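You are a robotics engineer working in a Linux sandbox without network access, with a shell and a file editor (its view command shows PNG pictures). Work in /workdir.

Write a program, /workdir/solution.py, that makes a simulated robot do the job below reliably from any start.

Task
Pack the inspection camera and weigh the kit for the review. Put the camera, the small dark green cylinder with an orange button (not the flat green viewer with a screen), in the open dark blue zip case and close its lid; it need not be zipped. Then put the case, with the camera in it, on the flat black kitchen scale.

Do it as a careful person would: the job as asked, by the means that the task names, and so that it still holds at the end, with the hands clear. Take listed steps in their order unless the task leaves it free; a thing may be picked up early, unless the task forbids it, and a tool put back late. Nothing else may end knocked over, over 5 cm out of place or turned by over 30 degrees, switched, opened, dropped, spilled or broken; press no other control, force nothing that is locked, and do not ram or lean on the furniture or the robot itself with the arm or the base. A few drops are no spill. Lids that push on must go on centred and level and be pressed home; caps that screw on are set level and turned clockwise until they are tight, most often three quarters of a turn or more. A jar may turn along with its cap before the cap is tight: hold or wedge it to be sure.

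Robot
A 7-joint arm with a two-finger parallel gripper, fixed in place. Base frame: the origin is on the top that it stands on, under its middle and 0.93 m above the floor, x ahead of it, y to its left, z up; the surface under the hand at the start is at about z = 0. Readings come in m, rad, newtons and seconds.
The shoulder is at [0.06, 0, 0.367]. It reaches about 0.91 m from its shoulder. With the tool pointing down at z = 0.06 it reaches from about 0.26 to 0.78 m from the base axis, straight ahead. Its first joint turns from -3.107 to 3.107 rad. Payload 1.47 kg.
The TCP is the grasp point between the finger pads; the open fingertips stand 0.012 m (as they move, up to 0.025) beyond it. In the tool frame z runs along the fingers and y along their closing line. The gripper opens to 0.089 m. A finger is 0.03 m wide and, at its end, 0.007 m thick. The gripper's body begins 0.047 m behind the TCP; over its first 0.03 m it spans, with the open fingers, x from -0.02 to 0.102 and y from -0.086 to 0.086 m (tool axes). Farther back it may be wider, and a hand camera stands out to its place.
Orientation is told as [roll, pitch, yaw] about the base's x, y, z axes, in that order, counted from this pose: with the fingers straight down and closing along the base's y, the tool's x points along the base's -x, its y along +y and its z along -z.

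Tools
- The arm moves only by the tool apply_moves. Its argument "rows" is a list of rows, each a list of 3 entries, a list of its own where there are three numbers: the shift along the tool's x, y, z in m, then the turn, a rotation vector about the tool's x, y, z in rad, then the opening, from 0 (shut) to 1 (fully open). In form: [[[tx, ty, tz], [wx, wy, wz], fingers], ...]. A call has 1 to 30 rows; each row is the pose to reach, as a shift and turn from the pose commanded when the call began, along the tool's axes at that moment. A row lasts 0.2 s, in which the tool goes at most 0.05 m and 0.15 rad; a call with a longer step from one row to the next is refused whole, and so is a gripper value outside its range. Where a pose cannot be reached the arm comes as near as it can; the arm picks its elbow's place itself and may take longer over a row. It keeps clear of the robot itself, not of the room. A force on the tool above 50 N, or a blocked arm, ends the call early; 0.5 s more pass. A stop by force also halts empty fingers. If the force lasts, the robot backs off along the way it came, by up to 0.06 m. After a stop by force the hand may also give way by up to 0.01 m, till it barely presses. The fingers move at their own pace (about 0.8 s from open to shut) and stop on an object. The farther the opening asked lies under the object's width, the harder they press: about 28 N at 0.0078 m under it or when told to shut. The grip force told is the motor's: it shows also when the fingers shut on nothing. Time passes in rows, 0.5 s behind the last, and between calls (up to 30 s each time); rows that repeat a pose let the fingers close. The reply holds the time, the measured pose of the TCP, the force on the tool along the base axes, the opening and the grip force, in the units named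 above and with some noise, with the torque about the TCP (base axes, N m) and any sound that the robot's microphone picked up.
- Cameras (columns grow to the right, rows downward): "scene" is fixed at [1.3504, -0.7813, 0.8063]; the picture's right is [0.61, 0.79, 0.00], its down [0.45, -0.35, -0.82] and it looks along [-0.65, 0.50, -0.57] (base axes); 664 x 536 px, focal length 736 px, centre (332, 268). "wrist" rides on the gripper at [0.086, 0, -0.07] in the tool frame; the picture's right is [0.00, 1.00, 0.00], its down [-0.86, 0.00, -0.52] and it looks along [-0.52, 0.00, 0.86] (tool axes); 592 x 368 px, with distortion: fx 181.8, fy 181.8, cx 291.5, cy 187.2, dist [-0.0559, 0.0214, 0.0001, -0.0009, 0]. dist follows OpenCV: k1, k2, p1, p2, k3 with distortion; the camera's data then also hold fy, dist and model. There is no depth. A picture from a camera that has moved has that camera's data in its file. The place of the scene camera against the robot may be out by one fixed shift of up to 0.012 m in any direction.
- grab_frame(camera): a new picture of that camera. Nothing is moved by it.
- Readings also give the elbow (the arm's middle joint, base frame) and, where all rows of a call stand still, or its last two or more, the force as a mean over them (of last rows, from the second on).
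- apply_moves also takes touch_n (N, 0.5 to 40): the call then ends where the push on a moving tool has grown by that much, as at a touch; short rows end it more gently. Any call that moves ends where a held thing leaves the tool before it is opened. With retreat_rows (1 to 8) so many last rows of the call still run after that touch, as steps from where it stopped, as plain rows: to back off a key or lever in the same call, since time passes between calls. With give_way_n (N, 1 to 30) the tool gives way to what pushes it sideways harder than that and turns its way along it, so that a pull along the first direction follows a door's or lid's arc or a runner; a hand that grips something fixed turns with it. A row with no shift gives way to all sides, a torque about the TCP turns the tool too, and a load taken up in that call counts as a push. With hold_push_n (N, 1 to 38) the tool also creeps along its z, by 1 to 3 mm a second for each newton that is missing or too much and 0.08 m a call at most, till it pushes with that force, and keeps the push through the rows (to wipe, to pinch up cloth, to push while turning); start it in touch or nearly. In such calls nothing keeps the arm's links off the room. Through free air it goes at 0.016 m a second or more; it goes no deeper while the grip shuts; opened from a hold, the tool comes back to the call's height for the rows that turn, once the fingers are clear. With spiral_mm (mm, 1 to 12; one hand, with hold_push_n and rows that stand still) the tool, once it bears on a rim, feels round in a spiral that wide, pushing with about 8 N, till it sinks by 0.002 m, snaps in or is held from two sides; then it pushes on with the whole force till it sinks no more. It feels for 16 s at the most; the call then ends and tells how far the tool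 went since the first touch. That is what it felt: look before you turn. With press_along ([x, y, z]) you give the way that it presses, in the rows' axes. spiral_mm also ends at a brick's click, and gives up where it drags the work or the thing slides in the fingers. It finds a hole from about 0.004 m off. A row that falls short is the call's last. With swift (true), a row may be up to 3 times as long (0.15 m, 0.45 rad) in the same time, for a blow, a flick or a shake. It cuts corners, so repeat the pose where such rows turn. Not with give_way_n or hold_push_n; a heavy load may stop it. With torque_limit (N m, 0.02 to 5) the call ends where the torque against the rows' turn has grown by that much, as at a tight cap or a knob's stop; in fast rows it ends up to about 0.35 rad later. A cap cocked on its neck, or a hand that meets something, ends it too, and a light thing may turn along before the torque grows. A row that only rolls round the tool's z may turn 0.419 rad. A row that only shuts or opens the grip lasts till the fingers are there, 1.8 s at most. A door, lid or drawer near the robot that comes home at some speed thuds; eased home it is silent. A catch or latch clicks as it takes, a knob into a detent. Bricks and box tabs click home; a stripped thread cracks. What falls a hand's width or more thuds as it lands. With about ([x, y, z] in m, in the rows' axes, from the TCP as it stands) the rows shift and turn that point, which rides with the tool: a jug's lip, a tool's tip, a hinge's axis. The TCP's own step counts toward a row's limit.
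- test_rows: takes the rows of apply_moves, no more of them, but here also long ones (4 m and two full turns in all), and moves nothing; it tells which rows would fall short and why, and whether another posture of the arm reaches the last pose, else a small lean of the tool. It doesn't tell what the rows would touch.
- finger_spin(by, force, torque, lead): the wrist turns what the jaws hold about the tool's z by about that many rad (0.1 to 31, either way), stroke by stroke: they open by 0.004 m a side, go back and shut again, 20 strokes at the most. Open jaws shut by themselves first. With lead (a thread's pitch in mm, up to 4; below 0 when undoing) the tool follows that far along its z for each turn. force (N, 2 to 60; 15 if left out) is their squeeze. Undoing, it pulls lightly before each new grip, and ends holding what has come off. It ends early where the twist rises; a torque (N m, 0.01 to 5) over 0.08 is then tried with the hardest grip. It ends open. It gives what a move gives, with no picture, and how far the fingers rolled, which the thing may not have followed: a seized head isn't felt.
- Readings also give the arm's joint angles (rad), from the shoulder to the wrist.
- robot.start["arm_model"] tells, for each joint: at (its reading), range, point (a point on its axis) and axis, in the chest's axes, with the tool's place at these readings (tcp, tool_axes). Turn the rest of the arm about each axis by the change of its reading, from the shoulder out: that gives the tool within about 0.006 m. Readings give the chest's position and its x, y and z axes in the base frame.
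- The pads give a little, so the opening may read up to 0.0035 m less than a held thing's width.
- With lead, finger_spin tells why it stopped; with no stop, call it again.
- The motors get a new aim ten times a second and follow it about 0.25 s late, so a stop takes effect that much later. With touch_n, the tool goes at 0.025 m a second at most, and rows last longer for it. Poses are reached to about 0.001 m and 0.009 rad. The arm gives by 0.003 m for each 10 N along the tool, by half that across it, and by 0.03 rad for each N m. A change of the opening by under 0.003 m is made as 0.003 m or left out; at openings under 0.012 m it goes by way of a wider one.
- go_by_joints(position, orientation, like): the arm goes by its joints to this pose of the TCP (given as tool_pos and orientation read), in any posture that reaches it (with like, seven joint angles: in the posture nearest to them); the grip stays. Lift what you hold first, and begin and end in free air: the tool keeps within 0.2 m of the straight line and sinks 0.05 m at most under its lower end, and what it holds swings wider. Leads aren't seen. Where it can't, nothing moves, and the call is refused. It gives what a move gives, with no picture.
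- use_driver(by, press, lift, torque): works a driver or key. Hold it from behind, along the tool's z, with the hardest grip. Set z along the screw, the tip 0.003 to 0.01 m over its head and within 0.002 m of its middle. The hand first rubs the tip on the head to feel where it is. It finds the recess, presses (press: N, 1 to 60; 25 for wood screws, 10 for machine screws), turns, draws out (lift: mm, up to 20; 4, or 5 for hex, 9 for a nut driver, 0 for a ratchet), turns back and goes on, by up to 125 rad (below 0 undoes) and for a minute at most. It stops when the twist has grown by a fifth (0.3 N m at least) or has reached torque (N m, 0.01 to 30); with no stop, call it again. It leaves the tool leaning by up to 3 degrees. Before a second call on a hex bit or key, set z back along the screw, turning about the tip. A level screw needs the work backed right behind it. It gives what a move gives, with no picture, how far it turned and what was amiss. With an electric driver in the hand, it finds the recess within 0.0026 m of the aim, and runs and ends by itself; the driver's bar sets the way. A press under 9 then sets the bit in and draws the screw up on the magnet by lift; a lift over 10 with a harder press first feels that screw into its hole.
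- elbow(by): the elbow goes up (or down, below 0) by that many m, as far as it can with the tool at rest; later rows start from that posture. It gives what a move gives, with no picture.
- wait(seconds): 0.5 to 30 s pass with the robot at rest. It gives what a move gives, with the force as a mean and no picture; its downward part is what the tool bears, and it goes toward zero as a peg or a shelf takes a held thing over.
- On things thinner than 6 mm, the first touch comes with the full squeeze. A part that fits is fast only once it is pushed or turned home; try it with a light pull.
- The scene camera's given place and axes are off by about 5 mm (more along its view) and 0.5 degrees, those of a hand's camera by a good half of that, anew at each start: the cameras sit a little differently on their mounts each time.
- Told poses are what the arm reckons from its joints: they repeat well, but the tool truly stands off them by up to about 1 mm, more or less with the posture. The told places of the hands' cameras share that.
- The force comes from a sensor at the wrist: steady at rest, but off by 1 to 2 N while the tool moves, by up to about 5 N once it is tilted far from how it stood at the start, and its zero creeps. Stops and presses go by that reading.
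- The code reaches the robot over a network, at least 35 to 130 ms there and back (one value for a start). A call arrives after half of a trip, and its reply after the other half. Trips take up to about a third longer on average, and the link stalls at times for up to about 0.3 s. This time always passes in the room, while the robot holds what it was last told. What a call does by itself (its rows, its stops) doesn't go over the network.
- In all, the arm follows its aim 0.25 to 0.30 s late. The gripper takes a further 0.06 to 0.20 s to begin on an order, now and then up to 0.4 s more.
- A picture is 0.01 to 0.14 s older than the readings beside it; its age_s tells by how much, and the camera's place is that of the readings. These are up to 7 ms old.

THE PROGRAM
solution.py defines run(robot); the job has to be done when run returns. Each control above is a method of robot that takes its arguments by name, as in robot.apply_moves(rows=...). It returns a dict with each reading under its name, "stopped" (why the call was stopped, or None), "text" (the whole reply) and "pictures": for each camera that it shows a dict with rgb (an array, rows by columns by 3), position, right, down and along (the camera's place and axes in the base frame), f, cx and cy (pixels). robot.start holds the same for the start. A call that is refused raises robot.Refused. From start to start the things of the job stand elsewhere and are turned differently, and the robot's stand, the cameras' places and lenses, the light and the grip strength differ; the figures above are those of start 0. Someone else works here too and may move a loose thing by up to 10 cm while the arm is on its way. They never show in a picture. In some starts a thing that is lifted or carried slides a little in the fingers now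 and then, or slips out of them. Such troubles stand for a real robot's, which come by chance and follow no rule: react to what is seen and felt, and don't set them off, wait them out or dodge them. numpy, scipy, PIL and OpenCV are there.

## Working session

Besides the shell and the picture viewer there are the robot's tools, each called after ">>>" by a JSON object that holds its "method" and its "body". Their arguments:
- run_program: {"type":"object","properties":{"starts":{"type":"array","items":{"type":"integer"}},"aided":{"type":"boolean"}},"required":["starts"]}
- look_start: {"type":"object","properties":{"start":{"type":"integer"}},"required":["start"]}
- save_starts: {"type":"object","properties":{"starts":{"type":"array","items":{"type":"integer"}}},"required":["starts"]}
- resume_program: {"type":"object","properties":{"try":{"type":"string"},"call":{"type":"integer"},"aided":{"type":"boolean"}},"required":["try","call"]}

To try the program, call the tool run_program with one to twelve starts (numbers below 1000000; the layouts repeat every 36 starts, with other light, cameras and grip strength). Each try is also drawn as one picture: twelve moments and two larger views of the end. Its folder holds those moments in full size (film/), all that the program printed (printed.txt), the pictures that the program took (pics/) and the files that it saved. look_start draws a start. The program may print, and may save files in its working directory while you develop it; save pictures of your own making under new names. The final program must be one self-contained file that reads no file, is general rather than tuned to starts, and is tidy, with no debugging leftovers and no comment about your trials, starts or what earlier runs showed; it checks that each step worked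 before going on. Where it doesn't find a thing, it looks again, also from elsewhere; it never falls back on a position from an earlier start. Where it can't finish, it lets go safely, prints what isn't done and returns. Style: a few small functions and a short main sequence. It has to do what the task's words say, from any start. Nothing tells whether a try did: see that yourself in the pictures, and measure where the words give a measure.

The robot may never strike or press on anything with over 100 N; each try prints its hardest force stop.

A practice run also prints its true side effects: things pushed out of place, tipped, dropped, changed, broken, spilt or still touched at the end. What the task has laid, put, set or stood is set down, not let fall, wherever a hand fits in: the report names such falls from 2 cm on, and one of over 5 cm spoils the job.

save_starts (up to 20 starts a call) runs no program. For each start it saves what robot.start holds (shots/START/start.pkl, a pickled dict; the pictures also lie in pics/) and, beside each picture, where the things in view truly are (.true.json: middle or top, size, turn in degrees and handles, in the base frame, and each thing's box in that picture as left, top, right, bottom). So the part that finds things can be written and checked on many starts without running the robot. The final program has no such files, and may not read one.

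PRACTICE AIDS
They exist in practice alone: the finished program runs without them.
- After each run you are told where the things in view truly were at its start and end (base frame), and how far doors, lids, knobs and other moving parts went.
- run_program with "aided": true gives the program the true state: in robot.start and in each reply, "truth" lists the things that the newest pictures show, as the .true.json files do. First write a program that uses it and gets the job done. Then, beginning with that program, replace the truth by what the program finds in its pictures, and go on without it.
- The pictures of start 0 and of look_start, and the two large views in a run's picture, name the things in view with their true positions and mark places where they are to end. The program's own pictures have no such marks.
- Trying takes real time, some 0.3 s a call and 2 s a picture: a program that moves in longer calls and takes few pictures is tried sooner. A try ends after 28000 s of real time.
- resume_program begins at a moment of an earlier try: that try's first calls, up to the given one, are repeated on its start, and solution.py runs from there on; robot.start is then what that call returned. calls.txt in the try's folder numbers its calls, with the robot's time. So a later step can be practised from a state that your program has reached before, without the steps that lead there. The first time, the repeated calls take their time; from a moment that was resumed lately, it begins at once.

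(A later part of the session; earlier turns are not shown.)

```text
truly, at the end (base frame, m): zip case middle [0.731, -0.453, 0.028], turned -92.0 degrees; zip case lid middle [0.731, -0.453, 0.051], turned to 0.0 degrees (shut 0.0, open 178.0); kitchen scale middle [0.714, -0.438, 0.009], turned -136.0 degrees; power bank middle [0.527, -0.272, 0.011], turned 135.0 degrees; cradle plug middle [0.474, -0.219, 0.011], turned 135.0 degrees; kitchen scale tare button middle [0.632, -0.422, 0.019], slid to -0.0 (shut 0.0, open 0.002); white charging lead middle [0.564, -0.452, 0.002]; charging cradle middle [0.58, -0.177, 0.014], turned -45.0 degrees; quick start card middle [0.516, -0.474, 0.0], turned -45.0 degrees; small white plug middle [0.517, -0.486, 0.004], turned -119.0 degrees; big white plug middle [0.529, -0.495, 0.004], turned -131.0 degrees; cradle lead middle [0.483, -0.146, 0.003]; case zip middle [0.675, -0.499, 0.036], slid to 0.0 (shut 0.104, open 0.0); camera box dust flap middle [0.845, -0.34, 0.092], turned to 88.8 degrees (shut 0.0, open 140.0); camera box inner flap middle [0.826, -0.327, 0.047], turned to 93.0 degrees (shut 0.0, open 150.0); camera box end flap middle [0.843, -0.365, 0.048], turned to 90.0 degrees (shut 0.0, open 160.0)
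truly, parts that move: zip case lid turns from 0 (shut) to 178 (open) degrees: 115 at the start, -0 to 115 on the way, 0 at the end; stick first section slides from 0 (shut) to 218 (open) mm: 0 at the start, 0 to 0 on the way, 0 at the end; stick second section slides from 0 (shut) to 218 (open) mm: 0 at the start, 0 to 0 on the way, 0 at the end; camera light button slides from 0 (shut) to 2 (open) mm: -0 at the start, -0 to -0 on the way, -0 at the end; stick tip section slides from 0 (shut) to 218 (open) mm: 0 at the start, 0 to 0 on the way, 0 at the end; camera power button slides from 0 (shut) to 2 (open) mm: -0 at the start, -0 to -0 on the way, -0 at the end; viewer power button slides from 0 (shut) to 2 (open) mm: -0 at the start, -0 to -0 on the way, -0 at the end; viewer still button slides from 0 (shut) to 2 (open) mm: -0 at the start, -0 to -0 on the way, -0 at the end
The camera is in the shut case, and the case is on the scale.

start 228: the program ran to its end; ended at 169 s after 100 calls; force stops 0; side effects: none; picture: runs/031_start228/film.png
truly, at the start (base frame, m): inspection camera middle [0.395, 0.058, 0.013], turned -37.0 degrees; zip case middle [0.77, -0.068, 0.01], turned -40.0 degrees; zip case lid middle [0.713, -0.021, 0.052], turned to 115.0 degrees (shut 0.0, open 178.0); kitchen scale middle [0.688, -0.385, 0.009], turned -112.0 degrees; cradle plug middle [0.474, -0.219, 0.011], turned 135.0 degrees; cradle lead middle [0.483, -0.146, 0.003]; viewer power button middle [0.335, -0.041, 0.019], slid to -0.0 (shut 0.0, open 0.002); viewer still button middle [0.315, -0.061, 0.019], slid to -0.0 (shut 0.0, open 0.002); charging cradle middle [0.58, -0.177, 0.014], turned -45.0 degrees; power bank middle [0.527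, -0.272, 0.011], turned 135.0 degrees; camera light button middle [0.395, 0.058, 0.026], slid to -0.0 (shut 0.0, open 0.002); camera viewer middle [0.29, -0.014, 0.009], turned -50.0 degrees; camera power button middle [0.382, 0.068, 0.026], slid to -0.0 (shut 0.0, open 0.002); lid pocket cord middle [0.687, -0.059, 0.054]; lid pocket cord middle [0.695, -0.049, 0.054]; lid pocket cord middle [0.704, -0.039, 0.054]
truly, at the end (base frame, m): zip case middle [0.689, -0.383, 0.028], turned 173.0 degrees; zip case lid middle [0.689, -0.383, 0.051], turned to 0.0 degrees (shut 0.0, open 178.0); kitchen scale middle [0.688, -0.385, 0.009], turned -112.0 degrees; power bank middle [0.527, -0.272, 0.011], turned 135.0 degrees; case zip middle [0.648, -0.323, 0.036], slid to 0.0 (shut 0.104, open 0.0); kitchen scale tare button middle [0.606, -0.404, 0.019], slid to -0.0 (shut 0.0, open 0.002); cradle plug middle [0.474, -0.219, 0.011], turned 135.0 degrees; charging cradle middle [0.58, -0.177, 0.014], turned -45.0 degrees; white charging lead middle [0.564, -0.452, 0.004]; cradle lead middle [0.483, -0.146, 0.003]; quick start card middle [0.516, -0.474, 0.0], turned -45.0 degrees; small white plug middle [0.517, -0.486, 0.004], turned -106.0 degrees; big white plug middle [0.53, -0.495, 0.004], turned -121.0 degrees; camera box dust flap middle [0.845, -0.34, 0.092], turned to 88.8 degrees (shut 0.0, open 140.0); camera box inner flap middle [0.826, -0.327, 0.047], turned to 93.0 degrees (shut 0.0, open 150.0); camera box end flap middle [0.843, -0.365, 0.048], turned to 90.0 degrees (shut 0.0, open 160.0)
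truly, parts that move: zip case lid turns from 0 (shut) to 178 (open) degrees: 115 at the start, -0 to 115 on the way, 0 at the end; viewer power button slides from 0 (shut) to 2 (open) mm: -0 at the start, -0 to -0 on the way, -0 at the end; viewer still button slides from 0 (shut) to 2 (open) mm: -0 at the start, -0 to -0 on the way, -0 at the end; camera light button slides from 0 (shut) to 2 (open) mm: -0 at the start, -0 to -0 on the way, -0 at the end; camera power button slides from 0 (shut) to 2 (open) mm: -0 at the start, -0 to -0 on the way, -0 at the end; stick tip section slides from 0 (shut) to 218 (open) mm: 0 at the start, 0 to 0 on the way, 0 at the end; stick first section slides from 0 (shut) to 218 (open) mm: 0 at the start, 0 to 0 on the way, 0 at the end; stick second section slides from 0 (shut) to 218 (open) mm: 0 at the start, 0 to 0 on the way, 0 at the end
The camera is in the shut case, and the case is on the scale.

start 231: the program ran to its end; ended at 165 s after 100 calls; force stops 0; side effects: none; picture: runs/031_start231/film.png
truly, at the start (base frame, m): inspection camera middle [0.36, 0.093, 0.013], turned -37.0 degrees; zip case middle [0.734, -0.033, 0.01], turned -40.0 degrees; zip case lid middle [0.678, 0.014, 0.052], turned to 115.0 degrees (shut 0.0, open 178.0); kitchen scale middle [0.63, -0.384, 0.009], turned 30.0 degrees; camera light button middle [0.36, 0.093, 0.026], slid to -0.0 (shut 0.0, open 0.002); camera power button middle [0.346, 0.104, 0.026], slid to -0.0 (shut 0.0, open 0.002); telescopic stick middle [0.553, 0.216, 0.01], turned 147.0 degrees; viewer power button middle [0.3, -0.006, 0.019], slid to -0.0 (shut 0.0, open 0.002); wrist cord middle [0.59, 0.052, 0.002]; stick tip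 section middle [0.53, 0.251, 0.01], slid to 0.0 (shut 0.0, open 0.218); lid pocket cord middle [0.652, -0.024, 0.054]; lid pocket cord middle [0.66, -0.014, 0.054]; lid pocket cord middle [0.668, -0.004, 0.054]; lid pocket cord middle [0.678, 0.008, 0.054]; viewer still button middle [0.279, -0.026, 0.019], slid to -0.0 (shut 0.0, open 0.002); camera viewer middle [0.255, 0.021, 0.009], turned -50.0 degrees
truly, at the end (base frame, m): zip case middle [0.631, -0.385, 0.028], turned -45.0 degrees; zip case lid middle [0.631, -0.385, 0.051], turned to -0.0 degrees (shut 0.0, open 178.0); kitchen scale middle [0.63, -0.384, 0.009], turned 30.0 degrees; white charging lead middle [0.527, -0.414, 0.004]; power bank middle [0.492, -0.237, 0.011], turned 135.0 degrees; case zip middle [0.626, -0.458, 0.036], slid to 0.0 (shut 0.104, open 0.0); quick start card middle [0.481, -0.438, 0.0], turned -45.0 degrees; small white plug middle [0.481, -0.451, 0.004], turned -129.0 degrees; big white plug middle [0.494, -0.46, 0.004], turned -113.0 degrees; cradle plug middle [0.438, -0.183, 0.011], turned 135.0 degrees; charging cradle middle [0.544, -0.141, 0.014], turned -45.0 degrees; kitchen scale tare button middle [0.707, -0.419, 0.019], slid to -0.0 (shut 0.0, open 0.002); camera box dust flap middle [0.81, -0.304, 0.092], turned to 88.8 degrees (shut 0.0, open 140.0); cradle lead middle [0.448, -0.11, 0.003]; camera box inner flap middle [0.79, -0.291, 0.047], turned to 93.0 degrees (shut 0.0, open 150.0); camera box end flap middle [0.807, -0.329, 0.048], turned to 90.0 degrees (shut 0.0, open 160.0)
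truly, parts that move: zip case lid turns from 0 (shut) to 178 (open) degrees: 115 at the start, -0 to 115 on the way, -0 at the end; camera light button slides from 0 (shut) to 2 (open) mm: -0 at the start, -0 to -0 on the way, -0 at the end; camera power button slides from 0 (shut) to 2 (open) mm: -0 at the start, -0 to -0 on the way, -0 at the end; viewer power button slides from 0 (shut) to 2 (open) mm: -0 at the start, -0 to -0 on the way, -0 at the end; stick tip section slides from 0 (shut) to 218 (open) mm: 0 at the start, 0 to 0 on the way, 0 at the end; viewer still button slides from 0 (shut) to 2 (open) mm: -0 at the start, -0 to -0 on the way, -0 at the end; stick first section slides from 0 (shut) to 218 (open) mm: 0 at the start, 0 to 0 on the way, 0 at the end; stick second section slides from 0 (shut) to 218 (open) mm: 0 at the start, 0 to 0 on the way, 0 at the end
The camera is in the shut case, and the case is on the scale.

start 234: the program ran to its end; ended at 165 s after 100 calls; force stops 0; side effects: none; picture: runs/031_start234/film.png
truly, at the start (base frame, m): inspection camera middle [0.36, 0.093, 0.013], turned -37.0 degrees; zip case middle [0.734, -0.033, 0.01], turned -40.0 degrees; zip case lid middle [0.678, 0.014, 0.052], turned to 115.0 degrees (shut 0.0, open 178.0); kitchen scale middle [0.642, -0.407, 0.009], turned 56.0 degrees; power bank middle [0.492, -0.237, 0.011], turned 135.0 degrees; cradle plug middle [0.438, -0.183, 0.011], turned 135.0 degrees; charging cradle middle [0.544, -0.141, 0.014], turned -45.0 degrees; cradle lead middle [0.448, -0.11, 0.003]; white charging lead middle [0.528, -0.415, 0.004]; quick start card middle [0.481, -0.438, 0.0], turned -45.0 degrees; small white plug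 middle [0.481, -0.451, 0.004], turned -132.0 degrees; lid pocket cord middle [0.652, -0.024, 0.054]; big white plug middle [0.494, -0.459, 0.004], turned -114.0 degrees; lid pocket cord middle [0.66, -0.014, 0.054]; lid pocket cord middle [0.668, -0.004, 0.054]; camera box dust flap middle [0.81, -0.304, 0.092], turned to 88.8 degrees (shut 0.0, open 140.0)
truly, at the end (base frame, m): zip case middle [0.637, -0.406, 0.028], turned -34.0 degrees; zip case lid middle [0.637, -0.406, 0.051], turned to 0.0 degrees (shut 0.0, open 178.0); kitchen scale middle [0.642, -0.407, 0.009], turned 56.0 degrees; white charging lead middle [0.528, -0.415, 0.004]; power bank middle [0.492, -0.237, 0.011], turned 135.0 degrees; quick start card middle [0.481, -0.438, 0.0], turned -45.0 degrees; small white plug middle [0.481, -0.451, 0.004], turned -132.0 degrees; big white plug middle [0.494, -0.459, 0.004], turned -114.0 degrees; case zip middle [0.647, -0.479, 0.036], slid to 0.0 (shut 0.104, open 0.0); cradle plug middle [0.438, -0.183, 0.011], turned 135.0 degrees; charging cradle middle [0.544, -0.141, 0.014], turned -45.0 degrees; kitchen scale tare button middle [0.726, -0.405, 0.019], slid to -0.0 (shut 0.0, open 0.002); camera box dust flap middle [0.81, -0.304, 0.092], turned to 88.8 degrees (shut 0.0, open 140.0); cradle lead middle [0.448, -0.11, 0.003]; camera box inner flap middle [0.79, -0.291, 0.047], turned to 93.0 degrees (shut 0.0, open 150.0); camera box end flap middle [0.807, -0.329, 0.048], turned to 90.0 degrees (shut 0.0, open 160.0)
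truly, parts that move: zip case lid turns from 0 (shut) to 178 (open) degrees: 115 at the start, -0 to 115 on the way, 0 at the end; camera box dust flap turns from 0 (shut) to 140 (open) degrees: 88.8 at the start, 88.8 to 88.8 on the way, 88.8 at the end; camera light button slides from 0 (shut) to 2 (open) mm: -0 at the start, -0 to -0 on the way, -0 at the end; camera power button slides from 0 (shut) to 2 (open) mm: -0 at the start, -0 to -0 on the way, -0 at the end; viewer power button slides from 0 (shut) to 2 (open) mm: -0 at the start, -0 to -0 on the way, -0 at the end; viewer still button slides from 0 (shut) to 2 (open) mm: -0 at the start, -0 to -0 on the way, -0 at the end; stick tip section slides from 0 (shut) to 218 (open) mm: 0 at the start, 0 to 0 on the way, 0 at the end; stick first section slides from 0 (shut) to 218 (open) mm: 0 at the start, 0 to 0 on the way, 0 at the end
The camera is in the shut case, and the case is on the scale.

start 237: the program ran to its end; ended at 278 s after 175 calls; force stops 0; side effects: none; picture: runs/031_start237/film.png
truly, at the start (base frame, m): inspection camera middle [0.36, 0.093, 0.013], turned -37.0 degrees; zip case middle [0.728, -0.043, 0.01], turned 137.0 degrees; zip case lid middle [0.781, -0.093, 0.052], turned to 115.0 degrees (shut 0.0, open 178.0); kitchen scale middle [0.649, -0.436, 0.009], turned 128.0 degrees; camera light button middle [0.36, 0.093, 0.026], slid to -0.0 (shut 0.0, open 0.002); camera power button middle [0.346, 0.104, 0.026], slid to -0.0 (shut 0.0, open 0.002); stick tip section middle [0.53, 0.251, 0.01], slid to 0.0 (shut 0.0, open 0.218); telescopic stick middle [0.553, 0.216, 0.01], turned 147.0 degrees; hook tip middle [0.226, 0.205, 0.03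], turned -76.0 degrees; viewer power button middle [0.3, -0.006, 0.019], slid to -0.0 (shut 0.0, open 0.002); wrist cord middle [0.59, 0.052, 0.002]; magnet tip middle [0.184, 0.226, 0.027], turned -72.0 degrees; clear packing tray middle [0.262, 0.351, 0.007], turned -28.0 degrees; camera viewer middle [0.255, 0.021, 0.009], turned -50.0 degrees; viewer still button middle [0.279, -0.026, 0.019], slid to -0.0 (shut 0.0, open 0.002); long carton middle [0.251, 0.416, 0.015], turned 151.0 degrees
truly, at the end (base frame, m): zip case middle [0.648, -0.435, 0.028], turned 53.0 degrees; zip case lid middle [0.648, -0.435, 0.051], turned to 0.0 degrees (shut 0.0, open 178.0); kitchen scale middle [0.649, -0.436, 0.009], turned 128.0 degrees; white charging lead middle [0.529, -0.417, 0.002]; power bank middle [0.492, -0.237, 0.011], turned 135.0 degrees; quick start card middle [0.481, -0.438, 0.0], turned -45.0 degrees; small white plug middle [0.481, -0.451, 0.004], turned -153.0 degrees; big white plug middle [0.494, -0.459, 0.004], turned -131.0 degrees; kitchen scale tare button middle [0.673, -0.355, 0.019], slid to -0.0 (shut 0.0, open 0.002); cradle plug middle [0.438, -0.183, 0.011], turned 135.0 degrees; case zip middle [0.721, -0.43, 0.036], slid to 0.0 (shut 0.104, open 0.0); charging cradle middle [0.544, -0.141, 0.014], turned -45.0 degrees; camera box dust flap middle [0.81, -0.304, 0.092], turned to 88.8 degrees (shut 0.0, open 140.0); cradle lead middle [0.448, -0.11, 0.003]; camera box inner flap middle [0.79, -0.291, 0.047], turned to 93.0 degrees (shut 0.0, open 150.0); camera box end flap middle [0.807, -0.329, 0.048], turned to 90.0 degrees (shut 0.0, open 160.0)
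truly, parts that move: zip case lid turns from 0 (shut) to 178 (open) degrees: 115 at the start, -0 to 115 on the way, 0 at the end; camera light button slides from 0 (shut) to 2 (open) mm: -0 at the start, -0 to -0 on the way, -0 at the end; camera power button slides from 0 (shut) to 2 (open) mm: -0 at the start, -0 to -0 on the way, -0 at the end; stick tip section slides from 0 (shut) to 218 (open) mm: 0 at the start, 0 to 0 on the way, 0 at the end; viewer power button slides from 0 (shut) to 2 (open) mm: -0 at the start, -0 to -0 on the way, -0 at the end; viewer still button slides from 0 (shut) to 2 (open) mm: -0 at the start, -0 to -0 on the way, -0 at the end; kitchen scale tare button slides from 0 (shut) to 2 (open) mm: -0 at the start, -0 to -0 on the way, -0 at the end; camera box dust flap turns from 0 (shut) to 140 (open) degrees: 88.8 at the start, 88.8 to 88.8 on the way, 88.8 at the end
Trouble: the camera is no longer where it was.
Trouble: the thing slipped out of the fingers.
Trouble: the thing slipped out of the fingers.
The camera is in the shut case, and the case is on the scale.

start 240: the program ran to its end; ended at 213 s after 125 calls; force stops 0; side effects: none; picture: runs/031_start240/film.png
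truly, at the start (base frame, m): inspection camera middle [0.36, 0.093, 0.013], turned -37.0 degrees; zip case middle [0.734, -0.033, 0.01], turned -40.0 degrees; zip case lid middle [0.678, 0.014, 0.052], turned to 115.0 degrees (shut 0.0, open 178.0); kitchen scale middle [0.649, -0.365, 0.009], turned -1.0 degrees; stick tip section middle [0.53, 0.251, 0.01], slid to 0.0 (shut 0.0, open 0.218); telescopic stick middle [0.553, 0.216, 0.01], turned 147.0 degrees; camera power button middle [0.346, 0.104, 0.026], slid to -0.0 (shut 0.0, open 0.002); camera light button middle [0.36, 0.093, 0.026], slid to -0.0 (shut 0.0, open 0.002); clear packing tray middle [0.262, 0.351, 0.007], turned -28.0 degrees; long carton middle [0.251, 0.416, 0.015], turned 151.0 degrees; hook tip middle [0.226, 0.205, 0.03], turned -76.0 degrees; magnet tip middle [0.184, 0.226, 0.027], turned -72.0 degrees; mirror tip middle [0.163, 0.269, 0.022], turned -67.0 degrees; wrist cord middle [0.59, 0.052, 0.002]; viewer power button middle [0.3, -0.006, 0.019], slid to -0.0 (shut 0.0, open 0.002); camera viewer middle [0.255, 0.021, 0.009], turned -50.0 degrees
truly, at the end (base frame, m): zip case middle [0.648, -0.365, 0.028], turned -76.0 degrees; zip case lid middle [0.648, -0.365, 0.051], turned to 0.0 degrees (shut 0.0, open 178.0); kitchen scale middle [0.649, -0.365, 0.009], turned -1.0 degrees; power bank middle [0.492, -0.237, 0.011], turned 135.0 degrees; case zip middle [0.606, -0.426, 0.036], slid to 0.0 (shut 0.104, open 0.0); white charging lead middle [0.529, -0.416, 0.002]; quick start card middle [0.481, -0.438, 0.0], turned -45.0 degrees; small white plug middle [0.481, -0.451, 0.004], turned -119.0 degrees; cradle plug middle [0.438, -0.183, 0.011], turned 135.0 degrees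; big white plug middle [0.494, -0.459, 0.004], turned -130.0 degrees; charging cradle middle [0.544, -0.141, 0.014], turned -45.0 degrees; kitchen scale tare button middle [0.697, -0.434, 0.019], slid to -0.0 (shut 0.0, open 0.002); camera box dust flap middle [0.81, -0.304, 0.092], turned to 88.8 degrees (shut 0.0, open 140.0); cradle lead middle [0.448, -0.11, 0.003]; camera box inner flap middle [0.79, -0.291, 0.047], turned to 93.0 degrees (shut 0.0, open 150.0); camera box end flap middle [0.807, -0.329, 0.048], turned to 90.0 degrees (shut 0.0, open 160.0)
truly, parts that move: zip case lid turns from 0 (shut) to 178 (open) degrees: 115 at the start, -0 to 115 on the way, 0 at the end; stick tip section slides from 0 (shut) to 218 (open) mm: 0 at the start, 0 to 0 on the way, 0 at the end; camera power button slides from 0 (shut) to 2 (open) mm: -0 at the start, -0 to -0 on the way, -0 at the end; camera light button slides from 0 (shut) to 2 (open) mm: -0 at the start, -0 to -0 on the way, -0 at the end; viewer power button slides from 0 (shut) to 2 (open) mm: -0 at the start, -0 to -0 on the way, -0 at the end; viewer still button slides from 0 (shut) to 2 (open) mm: -0 at the start, -0 to -0 on the way, -0 at the end; camera box dust flap turns from 0 (shut) to 140 (open) degrees: 88.8 at the start, 88.8 to 88.8 on the way, 88.8 at the end; camera box inner flap turns from 0 (shut) to 150 (open) degrees: 93 at the start, 93 to 93 on the way, 93 at the end
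Trouble: the camera is no longer where it was.
The camera is in the shut case, and the case is on the scale.

start 243: the program ran to its end; ended at 158 s after 98 calls; force stops 0; side effects: none; picture: runs/031_start243/film.png
truly, at the start (base frame, m): inspection camera middle [0.395, 0.058, 0.013], turned -37.0 degrees; zip case middle [0.77, -0.068, 0.01], turned -40.0 degrees; zip case lid middle [0.713, -0.021, 0.052], turned to 115.0 degrees (shut 0.0, open 178.0); kitchen scale middle [0.678, -0.408, 0.009], turned 51.0 degrees; camera light button middle [0.395, 0.058, 0.026], slid to -0.0 (shut 0.0, open 0.002); camera power button middle [0.382, 0.068, 0.026], slid to -0.0 (shut 0.0, open 0.002); viewer power button middle [0.335, -0.041, 0.019], slid to -0.0 (shut 0.0, open 0.002); viewer still button middle [0.315, -0.061, 0.019], slid to -0.0 (shut 0.0, open 0.002); telescopic stick middle [0.588, 0.181, 0.01], turned 147.0 degrees; wrist cord middle [0.625, 0.017, 0.002]; camera viewer middle [0.29, -0.014, 0.009], turned -50.0 degrees; stick tip section middle [0.565, 0.215, 0.01], slid to 0.0 (shut 0.0, open 0.218); cradle lead middle [0.483, -0.146, 0.003]; lid pocket cord middle [0.687, -0.059, 0.054]; lid pocket cord middle [0.695, -0.049, 0.054]; lid pocket cord middle [0.704, -0.039, 0.054]
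truly, at the end (base frame, m): zip case middle [0.667, -0.398, 0.028], turned -54.0 degrees; zip case lid middle [0.667, -0.398, 0.051], turned to 0.0 degrees (shut 0.0, open 178.0); kitchen scale middle [0.678, -0.408, 0.009], turned 51.0 degrees; power bank middle [0.527, -0.272, 0.011], turned 135.0 degrees; cradle plug middle [0.474, -0.219, 0.011], turned 135.0 degrees; white charging lead middle [0.566, -0.455, 0.006]; charging cradle middle [0.58, -0.177, 0.014], turned -45.0 degrees; case zip middle [0.651, -0.47, 0.036], slid to 0.0 (shut 0.104, open 0.0); quick start card middle [0.516, -0.474, 0.0], turned -45.0 degrees; small white plug middle [0.517, -0.486, 0.004], turned 88.0 degrees; big white plug middle [0.529, -0.495, 0.004], turned 77.0 degrees; cradle lead middle [0.483, -0.146, 0.003]; kitchen scale tare button middle [0.762, -0.413, 0.019], slid to -0.0 (shut 0.0, open 0.002); camera box dust flap middle [0.845, -0.34, 0.092], turned to 88.8 degrees (shut 0.0, open 140.0); camera box inner flap middle [0.826, -0.327, 0.047], turned to 93.0 degrees (shut 0.0, open 150.0); camera box end flap middle [0.843, -0.365, 0.048], turned to 90.0 degrees (shut 0.0, open 160.0)
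truly, parts that move: zip case lid turns from 0 (shut) to 178 (open) degrees: 115 at the start, -0 to 115 on the way, 0 at the end; camera light button slides from 0 (shut) to 2 (open) mm: -0 at the start, -0 to -0 on the way, -0 at the end; camera power button slides from 0 (shut) to 2 (open) mm: -0 at the start, -0 to -0 on the way, -0 at the end; viewer power button slides from 0 (shut) to 2 (open) mm: -0 at the start, -0 to -0 on the way, -0 at the end; viewer still button slides from 0 (shut) to 2 (open) mm: -0 at the start, -0 to -0 on the way, -0 at the end; stick tip section slides from 0 (shut) to 218 (open) mm: 0 at the start, 0 to 0 on the way, 0 at the end; kitchen scale tare button slides from 0 (shut) to 2 (open) mm: -0 at the start, -0 to -0 on the way, -0 at the end; camera box dust flap turns from 0 (shut) to 140 (open) degrees: 88.8 at the start, 88.8 to 88.8 on the way, 88.8 at the end
The camera is in the shut case, and the case is on the scale.

start 246: the program ran to its end; ended at 161 s after 100 calls; force stops 0; side effects: none; picture: runs/031_start246/film.png
truly, at the start (base frame, m): inspection camera middle [0.36, 0.093, 0.013], turned -37.0 degrees; zip case middle [0.734, -0.033, 0.01], turned -40.0 degrees; zip case lid middle [0.678, 0.014, 0.052], turned to 115.0 degrees (shut 0.0, open 178.0); kitchen scale middle [0.634, -0.37, 0.009], turned 140.0 degrees; cradle lead middle [0.448, -0.11, 0.003]; lid pocket cord middle [0.652, -0.024, 0.054]; camera light button middle [0.36, 0.093, 0.026], slid to -0.0 (shut 0.0, open 0.002); lid pocket cord middle [0.66, -0.014, 0.054]; lid pocket cord middle [0.668, -0.004, 0.054]; camera power button middle [0.346, 0.104, 0.026], slid to -0.0 (shut 0.0, open 0.002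); viewer power button middle [0.3, -0.006, 0.019], slid to -0.0 (shut 0.0, open 0.002); charging cradle middle [0.544, -0.141, 0.014], turned -45.0 degrees; lid pocket cord middle [0.678, 0.008, 0.054]; wrist cord middle [0.59, 0.052, 0.002]; cradle plug middle [0.438, -0.183, 0.011], turned 135.0 degrees; viewer still button middle [0.279, -0.026, 0.019], slid to -0.0 (shut 0.0, open 0.002)
truly, at the end (base frame, m): zip case middle [0.635, -0.369, 0.028], turned -115.0 degrees; zip case lid middle [0.635, -0.369, 0.051], turned to 0.0 degrees (shut 0.0, open 178.0); kitchen scale middle [0.634, -0.37, 0.009], turned 140.0 degrees; case zip middle [0.564, -0.389, 0.036], slid to 0.0 (shut 0.104, open 0.0); power bank middle [0.492, -0.237, 0.011], turned 135.0 degrees; kitchen scale tare button middle [0.642, -0.286, 0.019], slid to -0.0 (shut 0.0, open 0.002); white charging lead middle [0.526, -0.414, 0.003]; cradle plug middle [0.438, -0.183, 0.011], turned 135.0 degrees; quick start card middle [0.481, -0.438, 0.0], turned -45.0 degrees; charging cradle middle [0.544, -0.141, 0.014], turned -45.0 degrees; small white plug middle [0.481, -0.451, 0.004], turned 120.0 degrees; big white plug middle [0.494, -0.459, 0.004], turned -131.0 degrees; camera box dust flap middle [0.81, -0.304, 0.092], turned to 88.8 degrees (shut 0.0, open 140.0); camera box inner flap middle [0.79, -0.291, 0.047], turned to 93.0 degrees (shut 0.0, open 150.0); cradle lead middle [0.448, -0.11, 0.003]; camera box end flap middle [0.807, -0.329, 0.048], turned to 90.0 degrees (shut 0.0, open 160.0)
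truly, parts that move: zip case lid turns from 0 (shut) to 178 (open) degrees: 115 at the start, -0 to 115 on the way, 0 at the end; camera light button slides from 0 (shut) to 2 (open) mm: -0 at the start, -0 to -0 on the way, -0 at the end; camera power button slides from 0 (shut) to 2 (open) mm: -0 at the start, -0 to -0 on the way, -0 at the end; viewer power button slides from 0 (shut) to 2 (open) mm: -0 at the start, -0 to -0 on the way, -0 at the end; viewer still button slides from 0 (shut) to 2 (open) mm: -0 at the start, -0 to -0 on the way, -0 at the end; stick tip section slides from 0 (shut) to 218 (open) mm: 0 at the start, 0 to 0 on the way, 0 at the end; stick first section slides from 0 (shut) to 218 (open) mm: 0 at the start, 0 to 0 on the way, 0 at the end; stick second section slides from 0 (shut) to 218 (open) mm: 0 at the start, 0 to 0 on the way, 0 at the end
The camera is in the shut case, and the case is on the scale.

start 249: the program ran to its end; ended at 214 s after 129 calls; force stops 0; side effects: none; picture: runs/031_start249/film.png
truly, at the start (base frame, m): inspection camera middle [0.325, 0.129, 0.013], turned -37.0 degrees; zip case middle [0.747, 0.114, 0.01], turned -142.0 degrees; zip case lid middle [0.805, 0.158, 0.053], turned to 115.1 degrees (shut 0.0, open 178.0); kitchen scale middle [0.59, -0.372, 0.009], turned -133.0 degrees; charging cradle middle [0.509, -0.106, 0.014], turned -45.0 degrees; power bank middle [0.456, -0.201, 0.011], turned 135.0 degrees; cradle plug middle [0.403, -0.148, 0.011], turned 135.0 degrees; cradle lead middle [0.412, -0.075, 0.003]; wrist cord middle [0.554, 0.087, 0.002]; user guide leaflet middle [0.731, -0.132, 0.001], its own corners [[0.646, -0.142, 0.0], [0.655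, -0.153, 0.001], [0.759, -0.059, 0.001], [0.75, -0.048, 0.0]], 57% lying open; kitchen scale tare button middle [0.506, -0.36, 0.019], slid to -0.0 (shut 0.0, open 0.002); camera box dust flap middle [0.774, -0.269, 0.092], turned to 88.8 degrees (shut 0.0, open 140.0); camera box inner flap middle [0.755, -0.256, 0.047], turned to 93.0 degrees (shut 0.0, open 150.0); white charging lead middle [0.491, -0.379, 0.003]; viewer still button middle [0.244, 0.009, 0.019], slid to -0.0 (shut 0.0, open 0.002); case zip middle [0.675, 0.127, 0.018], slid to 0.0 (shut 0.104, open 0.0)
truly, at the end (base frame, m): zip case middle [0.591, -0.37, 0.028], turned 152.0 degrees; zip case lid middle [0.591, -0.37, 0.051], turned to 0.0 degrees (shut 0.0, open 178.0); kitchen scale middle [0.59, -0.372, 0.009], turned -133.0 degrees; case zip middle [0.574, -0.299, 0.036], slid to 0.0 (shut 0.104, open 0.0); kitchen scale tare button middle [0.506, -0.36, 0.019], slid to -0.0 (shut 0.0, open 0.002); white charging lead middle [0.491, -0.379, 0.003]; big white plug middle [0.459, -0.424, 0.004], turned -112.0 degrees; quick start card middle [0.446, -0.403, 0.0], turned -45.0 degrees; small white plug middle [0.446, -0.416, 0.004], turned -142.0 degrees; power bank middle [0.456, -0.201, 0.011], turned 135.0 degrees; camera box dust flap middle [0.774, -0.269, 0.092], turned to 88.8 degrees (shut 0.0, open 140.0); camera box inner flap middle [0.755, -0.256, 0.047], turned to 93.0 degrees (shut 0.0, open 150.0); camera box end flap middle [0.772, -0.294, 0.048], turned to 90.0 degrees (shut 0.0, open 160.0); cradle plug middle [0.403, -0.148, 0.011], turned 135.0 degrees; recorder power button middle [0.733, -0.461, 0.039], slid to -0.0 (shut 0.0, open 0.002); charging cradle middle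 [0.509, -0.106, 0.014], turned -45.0 degrees
truly, parts that move: zip case lid turns from 0 (shut) to 178 (open) degrees: 115.1 at the start, -0 to 115.6 on the way, 0 at the end; kitchen scale tare button slides from 0 (shut) to 2 (open) mm: -0 at the start, -0 to -0 on the way, -0 at the end; camera box dust flap turns from 0 (shut) to 140 (open) degrees: 88.8 at the start, 88.8 to 88.8 on the way, 88.8 at the end; camera box inner flap turns from 0 (shut) to 150 (open) degrees: 93 at the start, 93 to 93 on the way, 93 at the end; viewer still button slides from 0 (shut) to 2 (open) mm: -0 at the start, -0 to -0 on the way, -0 at the end; case zip slides from 104 (shut) to 0 (open) mm: 0 at the start, 0 to 0 on the way, 0 at the end; camera light button slides from 0 (shut) to 2 (open) mm: -0 at the start, -0 to -0 on the way, -0 at the end; camera power button slides from 0 (shut) to 2 (open) mm: -0 at the start, -0 to -0 on the way, -0 at the end
Trouble: the camera is no longer where it was.
The camera is in the shut case, and the case is on the scale.
```

```bash
cd /workdir; ls; diff dev/core.py solution.py && echo same; ls runs | tail -20; ls runs/031_start237 runs/031_start237/pics; cat runs/031_start237/printed.txt; cat runs/031_start237/calls.txt | cut -c1-200
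```

```text
dev
pics
runs
shots
solution.py
start0
same
025_start110
025_start112
025_start114
026_start112
027_start112
028_start112
029_start112
030_start112
031_start216
031_start219
031_start222
031_start225
031_start228
031_start231
031_start234
031_start237
031_start240
031_start243
031_start246
031_start249
runs/031_start237:
calls.txt
film
film.png
pics
printed.txt
solution.py

runs/031_start237/pics:
000_scene.json
000_scene.png
000_wrist.json
000_wrist.png
006_wrist.json
006_wrist.png
011_wrist.json
011_wrist.png
016_wrist.json
016_wrist.png
021_wrist.json
021_wrist.png
027_wrist.json
027_wrist.png
030_wrist.json
030_wrist.png
040_wrist.json
040_wrist.png
045_wrist.json
045_wrist.png
050_wrist.json
050_wrist.png
055_wrist.json
055_wrist.png
061_wrist.json
061_wrist.png
064_wrist.json
064_wrist.png
080_wrist.json
080_wrist.png
084_wrist.json
084_wrist.png
089_wrist.json
089_wrist.png
094_wrist.json
094_wrist.png
100_wrist.json
100_wrist.png
103_wrist.json
103_wrist.png
111_wrist.json
111_wrist.png
123_wrist.json
123_wrist.png
127_wrist.json
127_wrist.png
132_wrist.json
132_wrist.png
136_wrist.json
136_wrist.png
141_wrist.json
141_wrist.png
153_wrist.json
153_wrist.png
157_wrist.json
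157_wrist.png
162_wrist.json
162_wrist.png
166_wrist.json
166_wrist.png
168_wrist.json
168_wrist.png
170_wrist.json
170_wrist.png
172_wrist.json
172_wrist.png
174_wrist.json
174_wrist.png
177_wrist.json
177_wrist.png
179_wrist.json
179_wrist.png
181_wrist.json
181_wrist.png
183_wrist.json
183_wrist.png
185_wrist.json
185_wrist.png
195_wrist.json
195_wrist.png
199_wrist.json
199_wrist.png
Trouble: the camera is no longer where it was.
Trouble: the thing slipped out of the fingers.
Trouble: the thing slipped out of the fingers.
The camera is in the shut case, and the case is on the scale.
1 0.8 s apply_moves
2 1.8 s apply_moves
3 8.2 s go_by_joints
4 9.2 s apply_moves
5 9.3 s grab_frame
6 10.3 s apply_moves
7 13.1 s go_by_joints
8 15.1 s apply_moves
9 15.2 s grab_frame
10 16.5 s apply_moves
11 19.8 s go_by_joints
12 20.8 s apply_moves
13 20.9 s grab_frame
14 21.9 s apply_moves
15 25.4 s go_by_joints
16 26.4 s apply_moves
17 26.5 s grab_frame
18 37.8 s apply_moves
19 38.8 s apply_moves
20 40.7 s go_by_joints
21 41.9 s apply_moves
22 42.0 s grab_frame
23 43.3 s apply_moves
24 43.4 s grab_frame
25 44.8 s apply_moves
26 46.4 s apply_moves
27 47.2 s apply_moves
28 48.4 s apply_moves
29 49.6 s apply_moves
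30 52.5 s go_by_joints
31 53.5 s apply_moves
32 53.6 s grab_frame
33 54.6 s apply_moves
34 57.8 s go_by_joints
35 58.8 s apply_moves
36 58.9 s grab_frame
37 59.9 s apply_moves
38 63.3 s go_by_joints
39 64.3 s apply_moves
40 64.4 s grab_frame
41 65.4 s apply_moves
42 68.9 s go_by_joints
43 69.9 s apply_moves
44 70.0 s grab_frame
45 80.4 s apply_moves
46 81.4 s apply_moves
47 83.3 s go_by_joints
48 84.5 s apply_moves
49 84.6 s grab_frame
50 85.9 s apply_moves
51 86.0 s grab_frame
52 88.2 s apply_moves
53 89.4 s apply_moves
54 91.0 s apply_moves
55 92.1 s apply_moves
56 94.9 s apply_moves
57 95.9 s apply_moves
58 97.5 s apply_moves
59 98.4 s apply_moves
60 100.0 s apply_moves
61 101.0 s apply_moves
62 103.6 s go_by_joints
63 104.6 s apply_moves
64 104.7 s grab_frame
65 105.7 s apply_moves
66 107.9 s go_by_joints
67 108.9 s apply_moves
68 109.0 s grab_frame
69 110.0 s apply_moves
70 113.3 s go_by_joints
71 114.3 s apply_moves
72 114.4 s grab_frame
73 115.4 s apply_moves
74 118.9 s go_by_joints
75 120.0 s apply_moves
76 120.0 s grab_frame
77 133.5 s apply_moves
78 134.6 s apply_moves
79 138.3 s go_by_joints
80 139.5 s apply_moves
81 139.6 s grab_frame
82 140.9 s apply_moves
83 141.0 s grab_frame
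84 143.2 s apply_moves
85 145.0 s apply_moves
86 146.4 s apply_moves
87 147.5 s apply_moves
88 149.7 s apply_moves
89 151.1 s apply_moves
90 151.1 s grab_frame
91 152.1 s apply_moves
92 156.2 s apply_moves
93 157.9 s apply_moves
94 159.5 s apply_moves
95 160.5 s apply_moves
96 162.1 s apply_moves
97 163.7 s apply_moves
98 166.5 s go_by_joints
99 167.7 s apply_moves
100 167.8 s grab_frame
101 169.1 s apply_moves
102 171.0 s go_by_joints
103 172.0 s apply_moves
104 172.1 s grab_frame
105 173.1 s apply_moves
106 176.4 s go_by_joints
107 177.4 s apply_moves
108 177.5 s grab_frame
109 178.5 s apply_moves
110 182.5 s go_by_joints
111 183.7 s apply_moves
112 183.8 s grab_frame
113 192.4 s apply_moves
114 194.5 s go_by_joints
115 196.1 s apply_moves
116 196.2 s grab_frame
117 197.1 s apply_moves
118 203.9 s apply_moves
119 205.6 s apply_moves
120 208.7 s apply_moves
121 209.9 s apply_moves
122 210.7 s apply_moves
123 212.3 s apply_moves
124 213.9 s go_by_joints
125 215.1 s apply_moves
126 215.2 s grab_frame
127 216.4 s apply_moves
128 218.1 s go_by_joints
129 219.1 s apply_moves
130 219.2 s grab_frame
131 225.9 s apply_moves
132 229.7 s go_by_joints
133 231.4 s apply_moves
134 231.5 s grab_frame
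135 232.4 s apply_moves
136 235.6 s apply_moves
137 237.2 s apply_moves
138 237.2 s grab_frame
139 238.3 s apply_moves
140 238.3 s grab_frame
141 239.4 s apply_moves
142 239.5 s grab_frame
143 240.6 s apply_moves
144 240.6 s grab_frame
145 241.7 s apply_moves
146 241.8 s grab_frame
147 242.9 s apply_moves
148 243.0 s grab_frame
149 244.2 s apply_moves
150 244.3 s grab_frame
151 245.3 s apply_moves
152 245.4 s grab_frame
153 246.5 s apply_moves
154 246.6 s grab_frame
155 247.7 s apply_moves
156 247.7 s grab_frame
157 249.7 s apply_moves
158 250.7 s apply_moves
159 252.5 s apply_moves
160 254.1 s apply_moves
161 255.7 s apply_moves
162 257.5 s apply_moves
163 259.1 s go_by_joints
164 260.1 s apply_moves
165 260.2 s grab_frame
166 261.2 s apply_moves
167 263.1 s go_by_joints
168 264.3 s apply_moves
169 264.4 s grab_frame
170 267.3 s apply_moves
171 268.5 s apply_moves
172 270.3 s go_by_joints
173 272.9 s apply_moves
174 275.1 s apply_moves
175 277.9 s apply_moves
```

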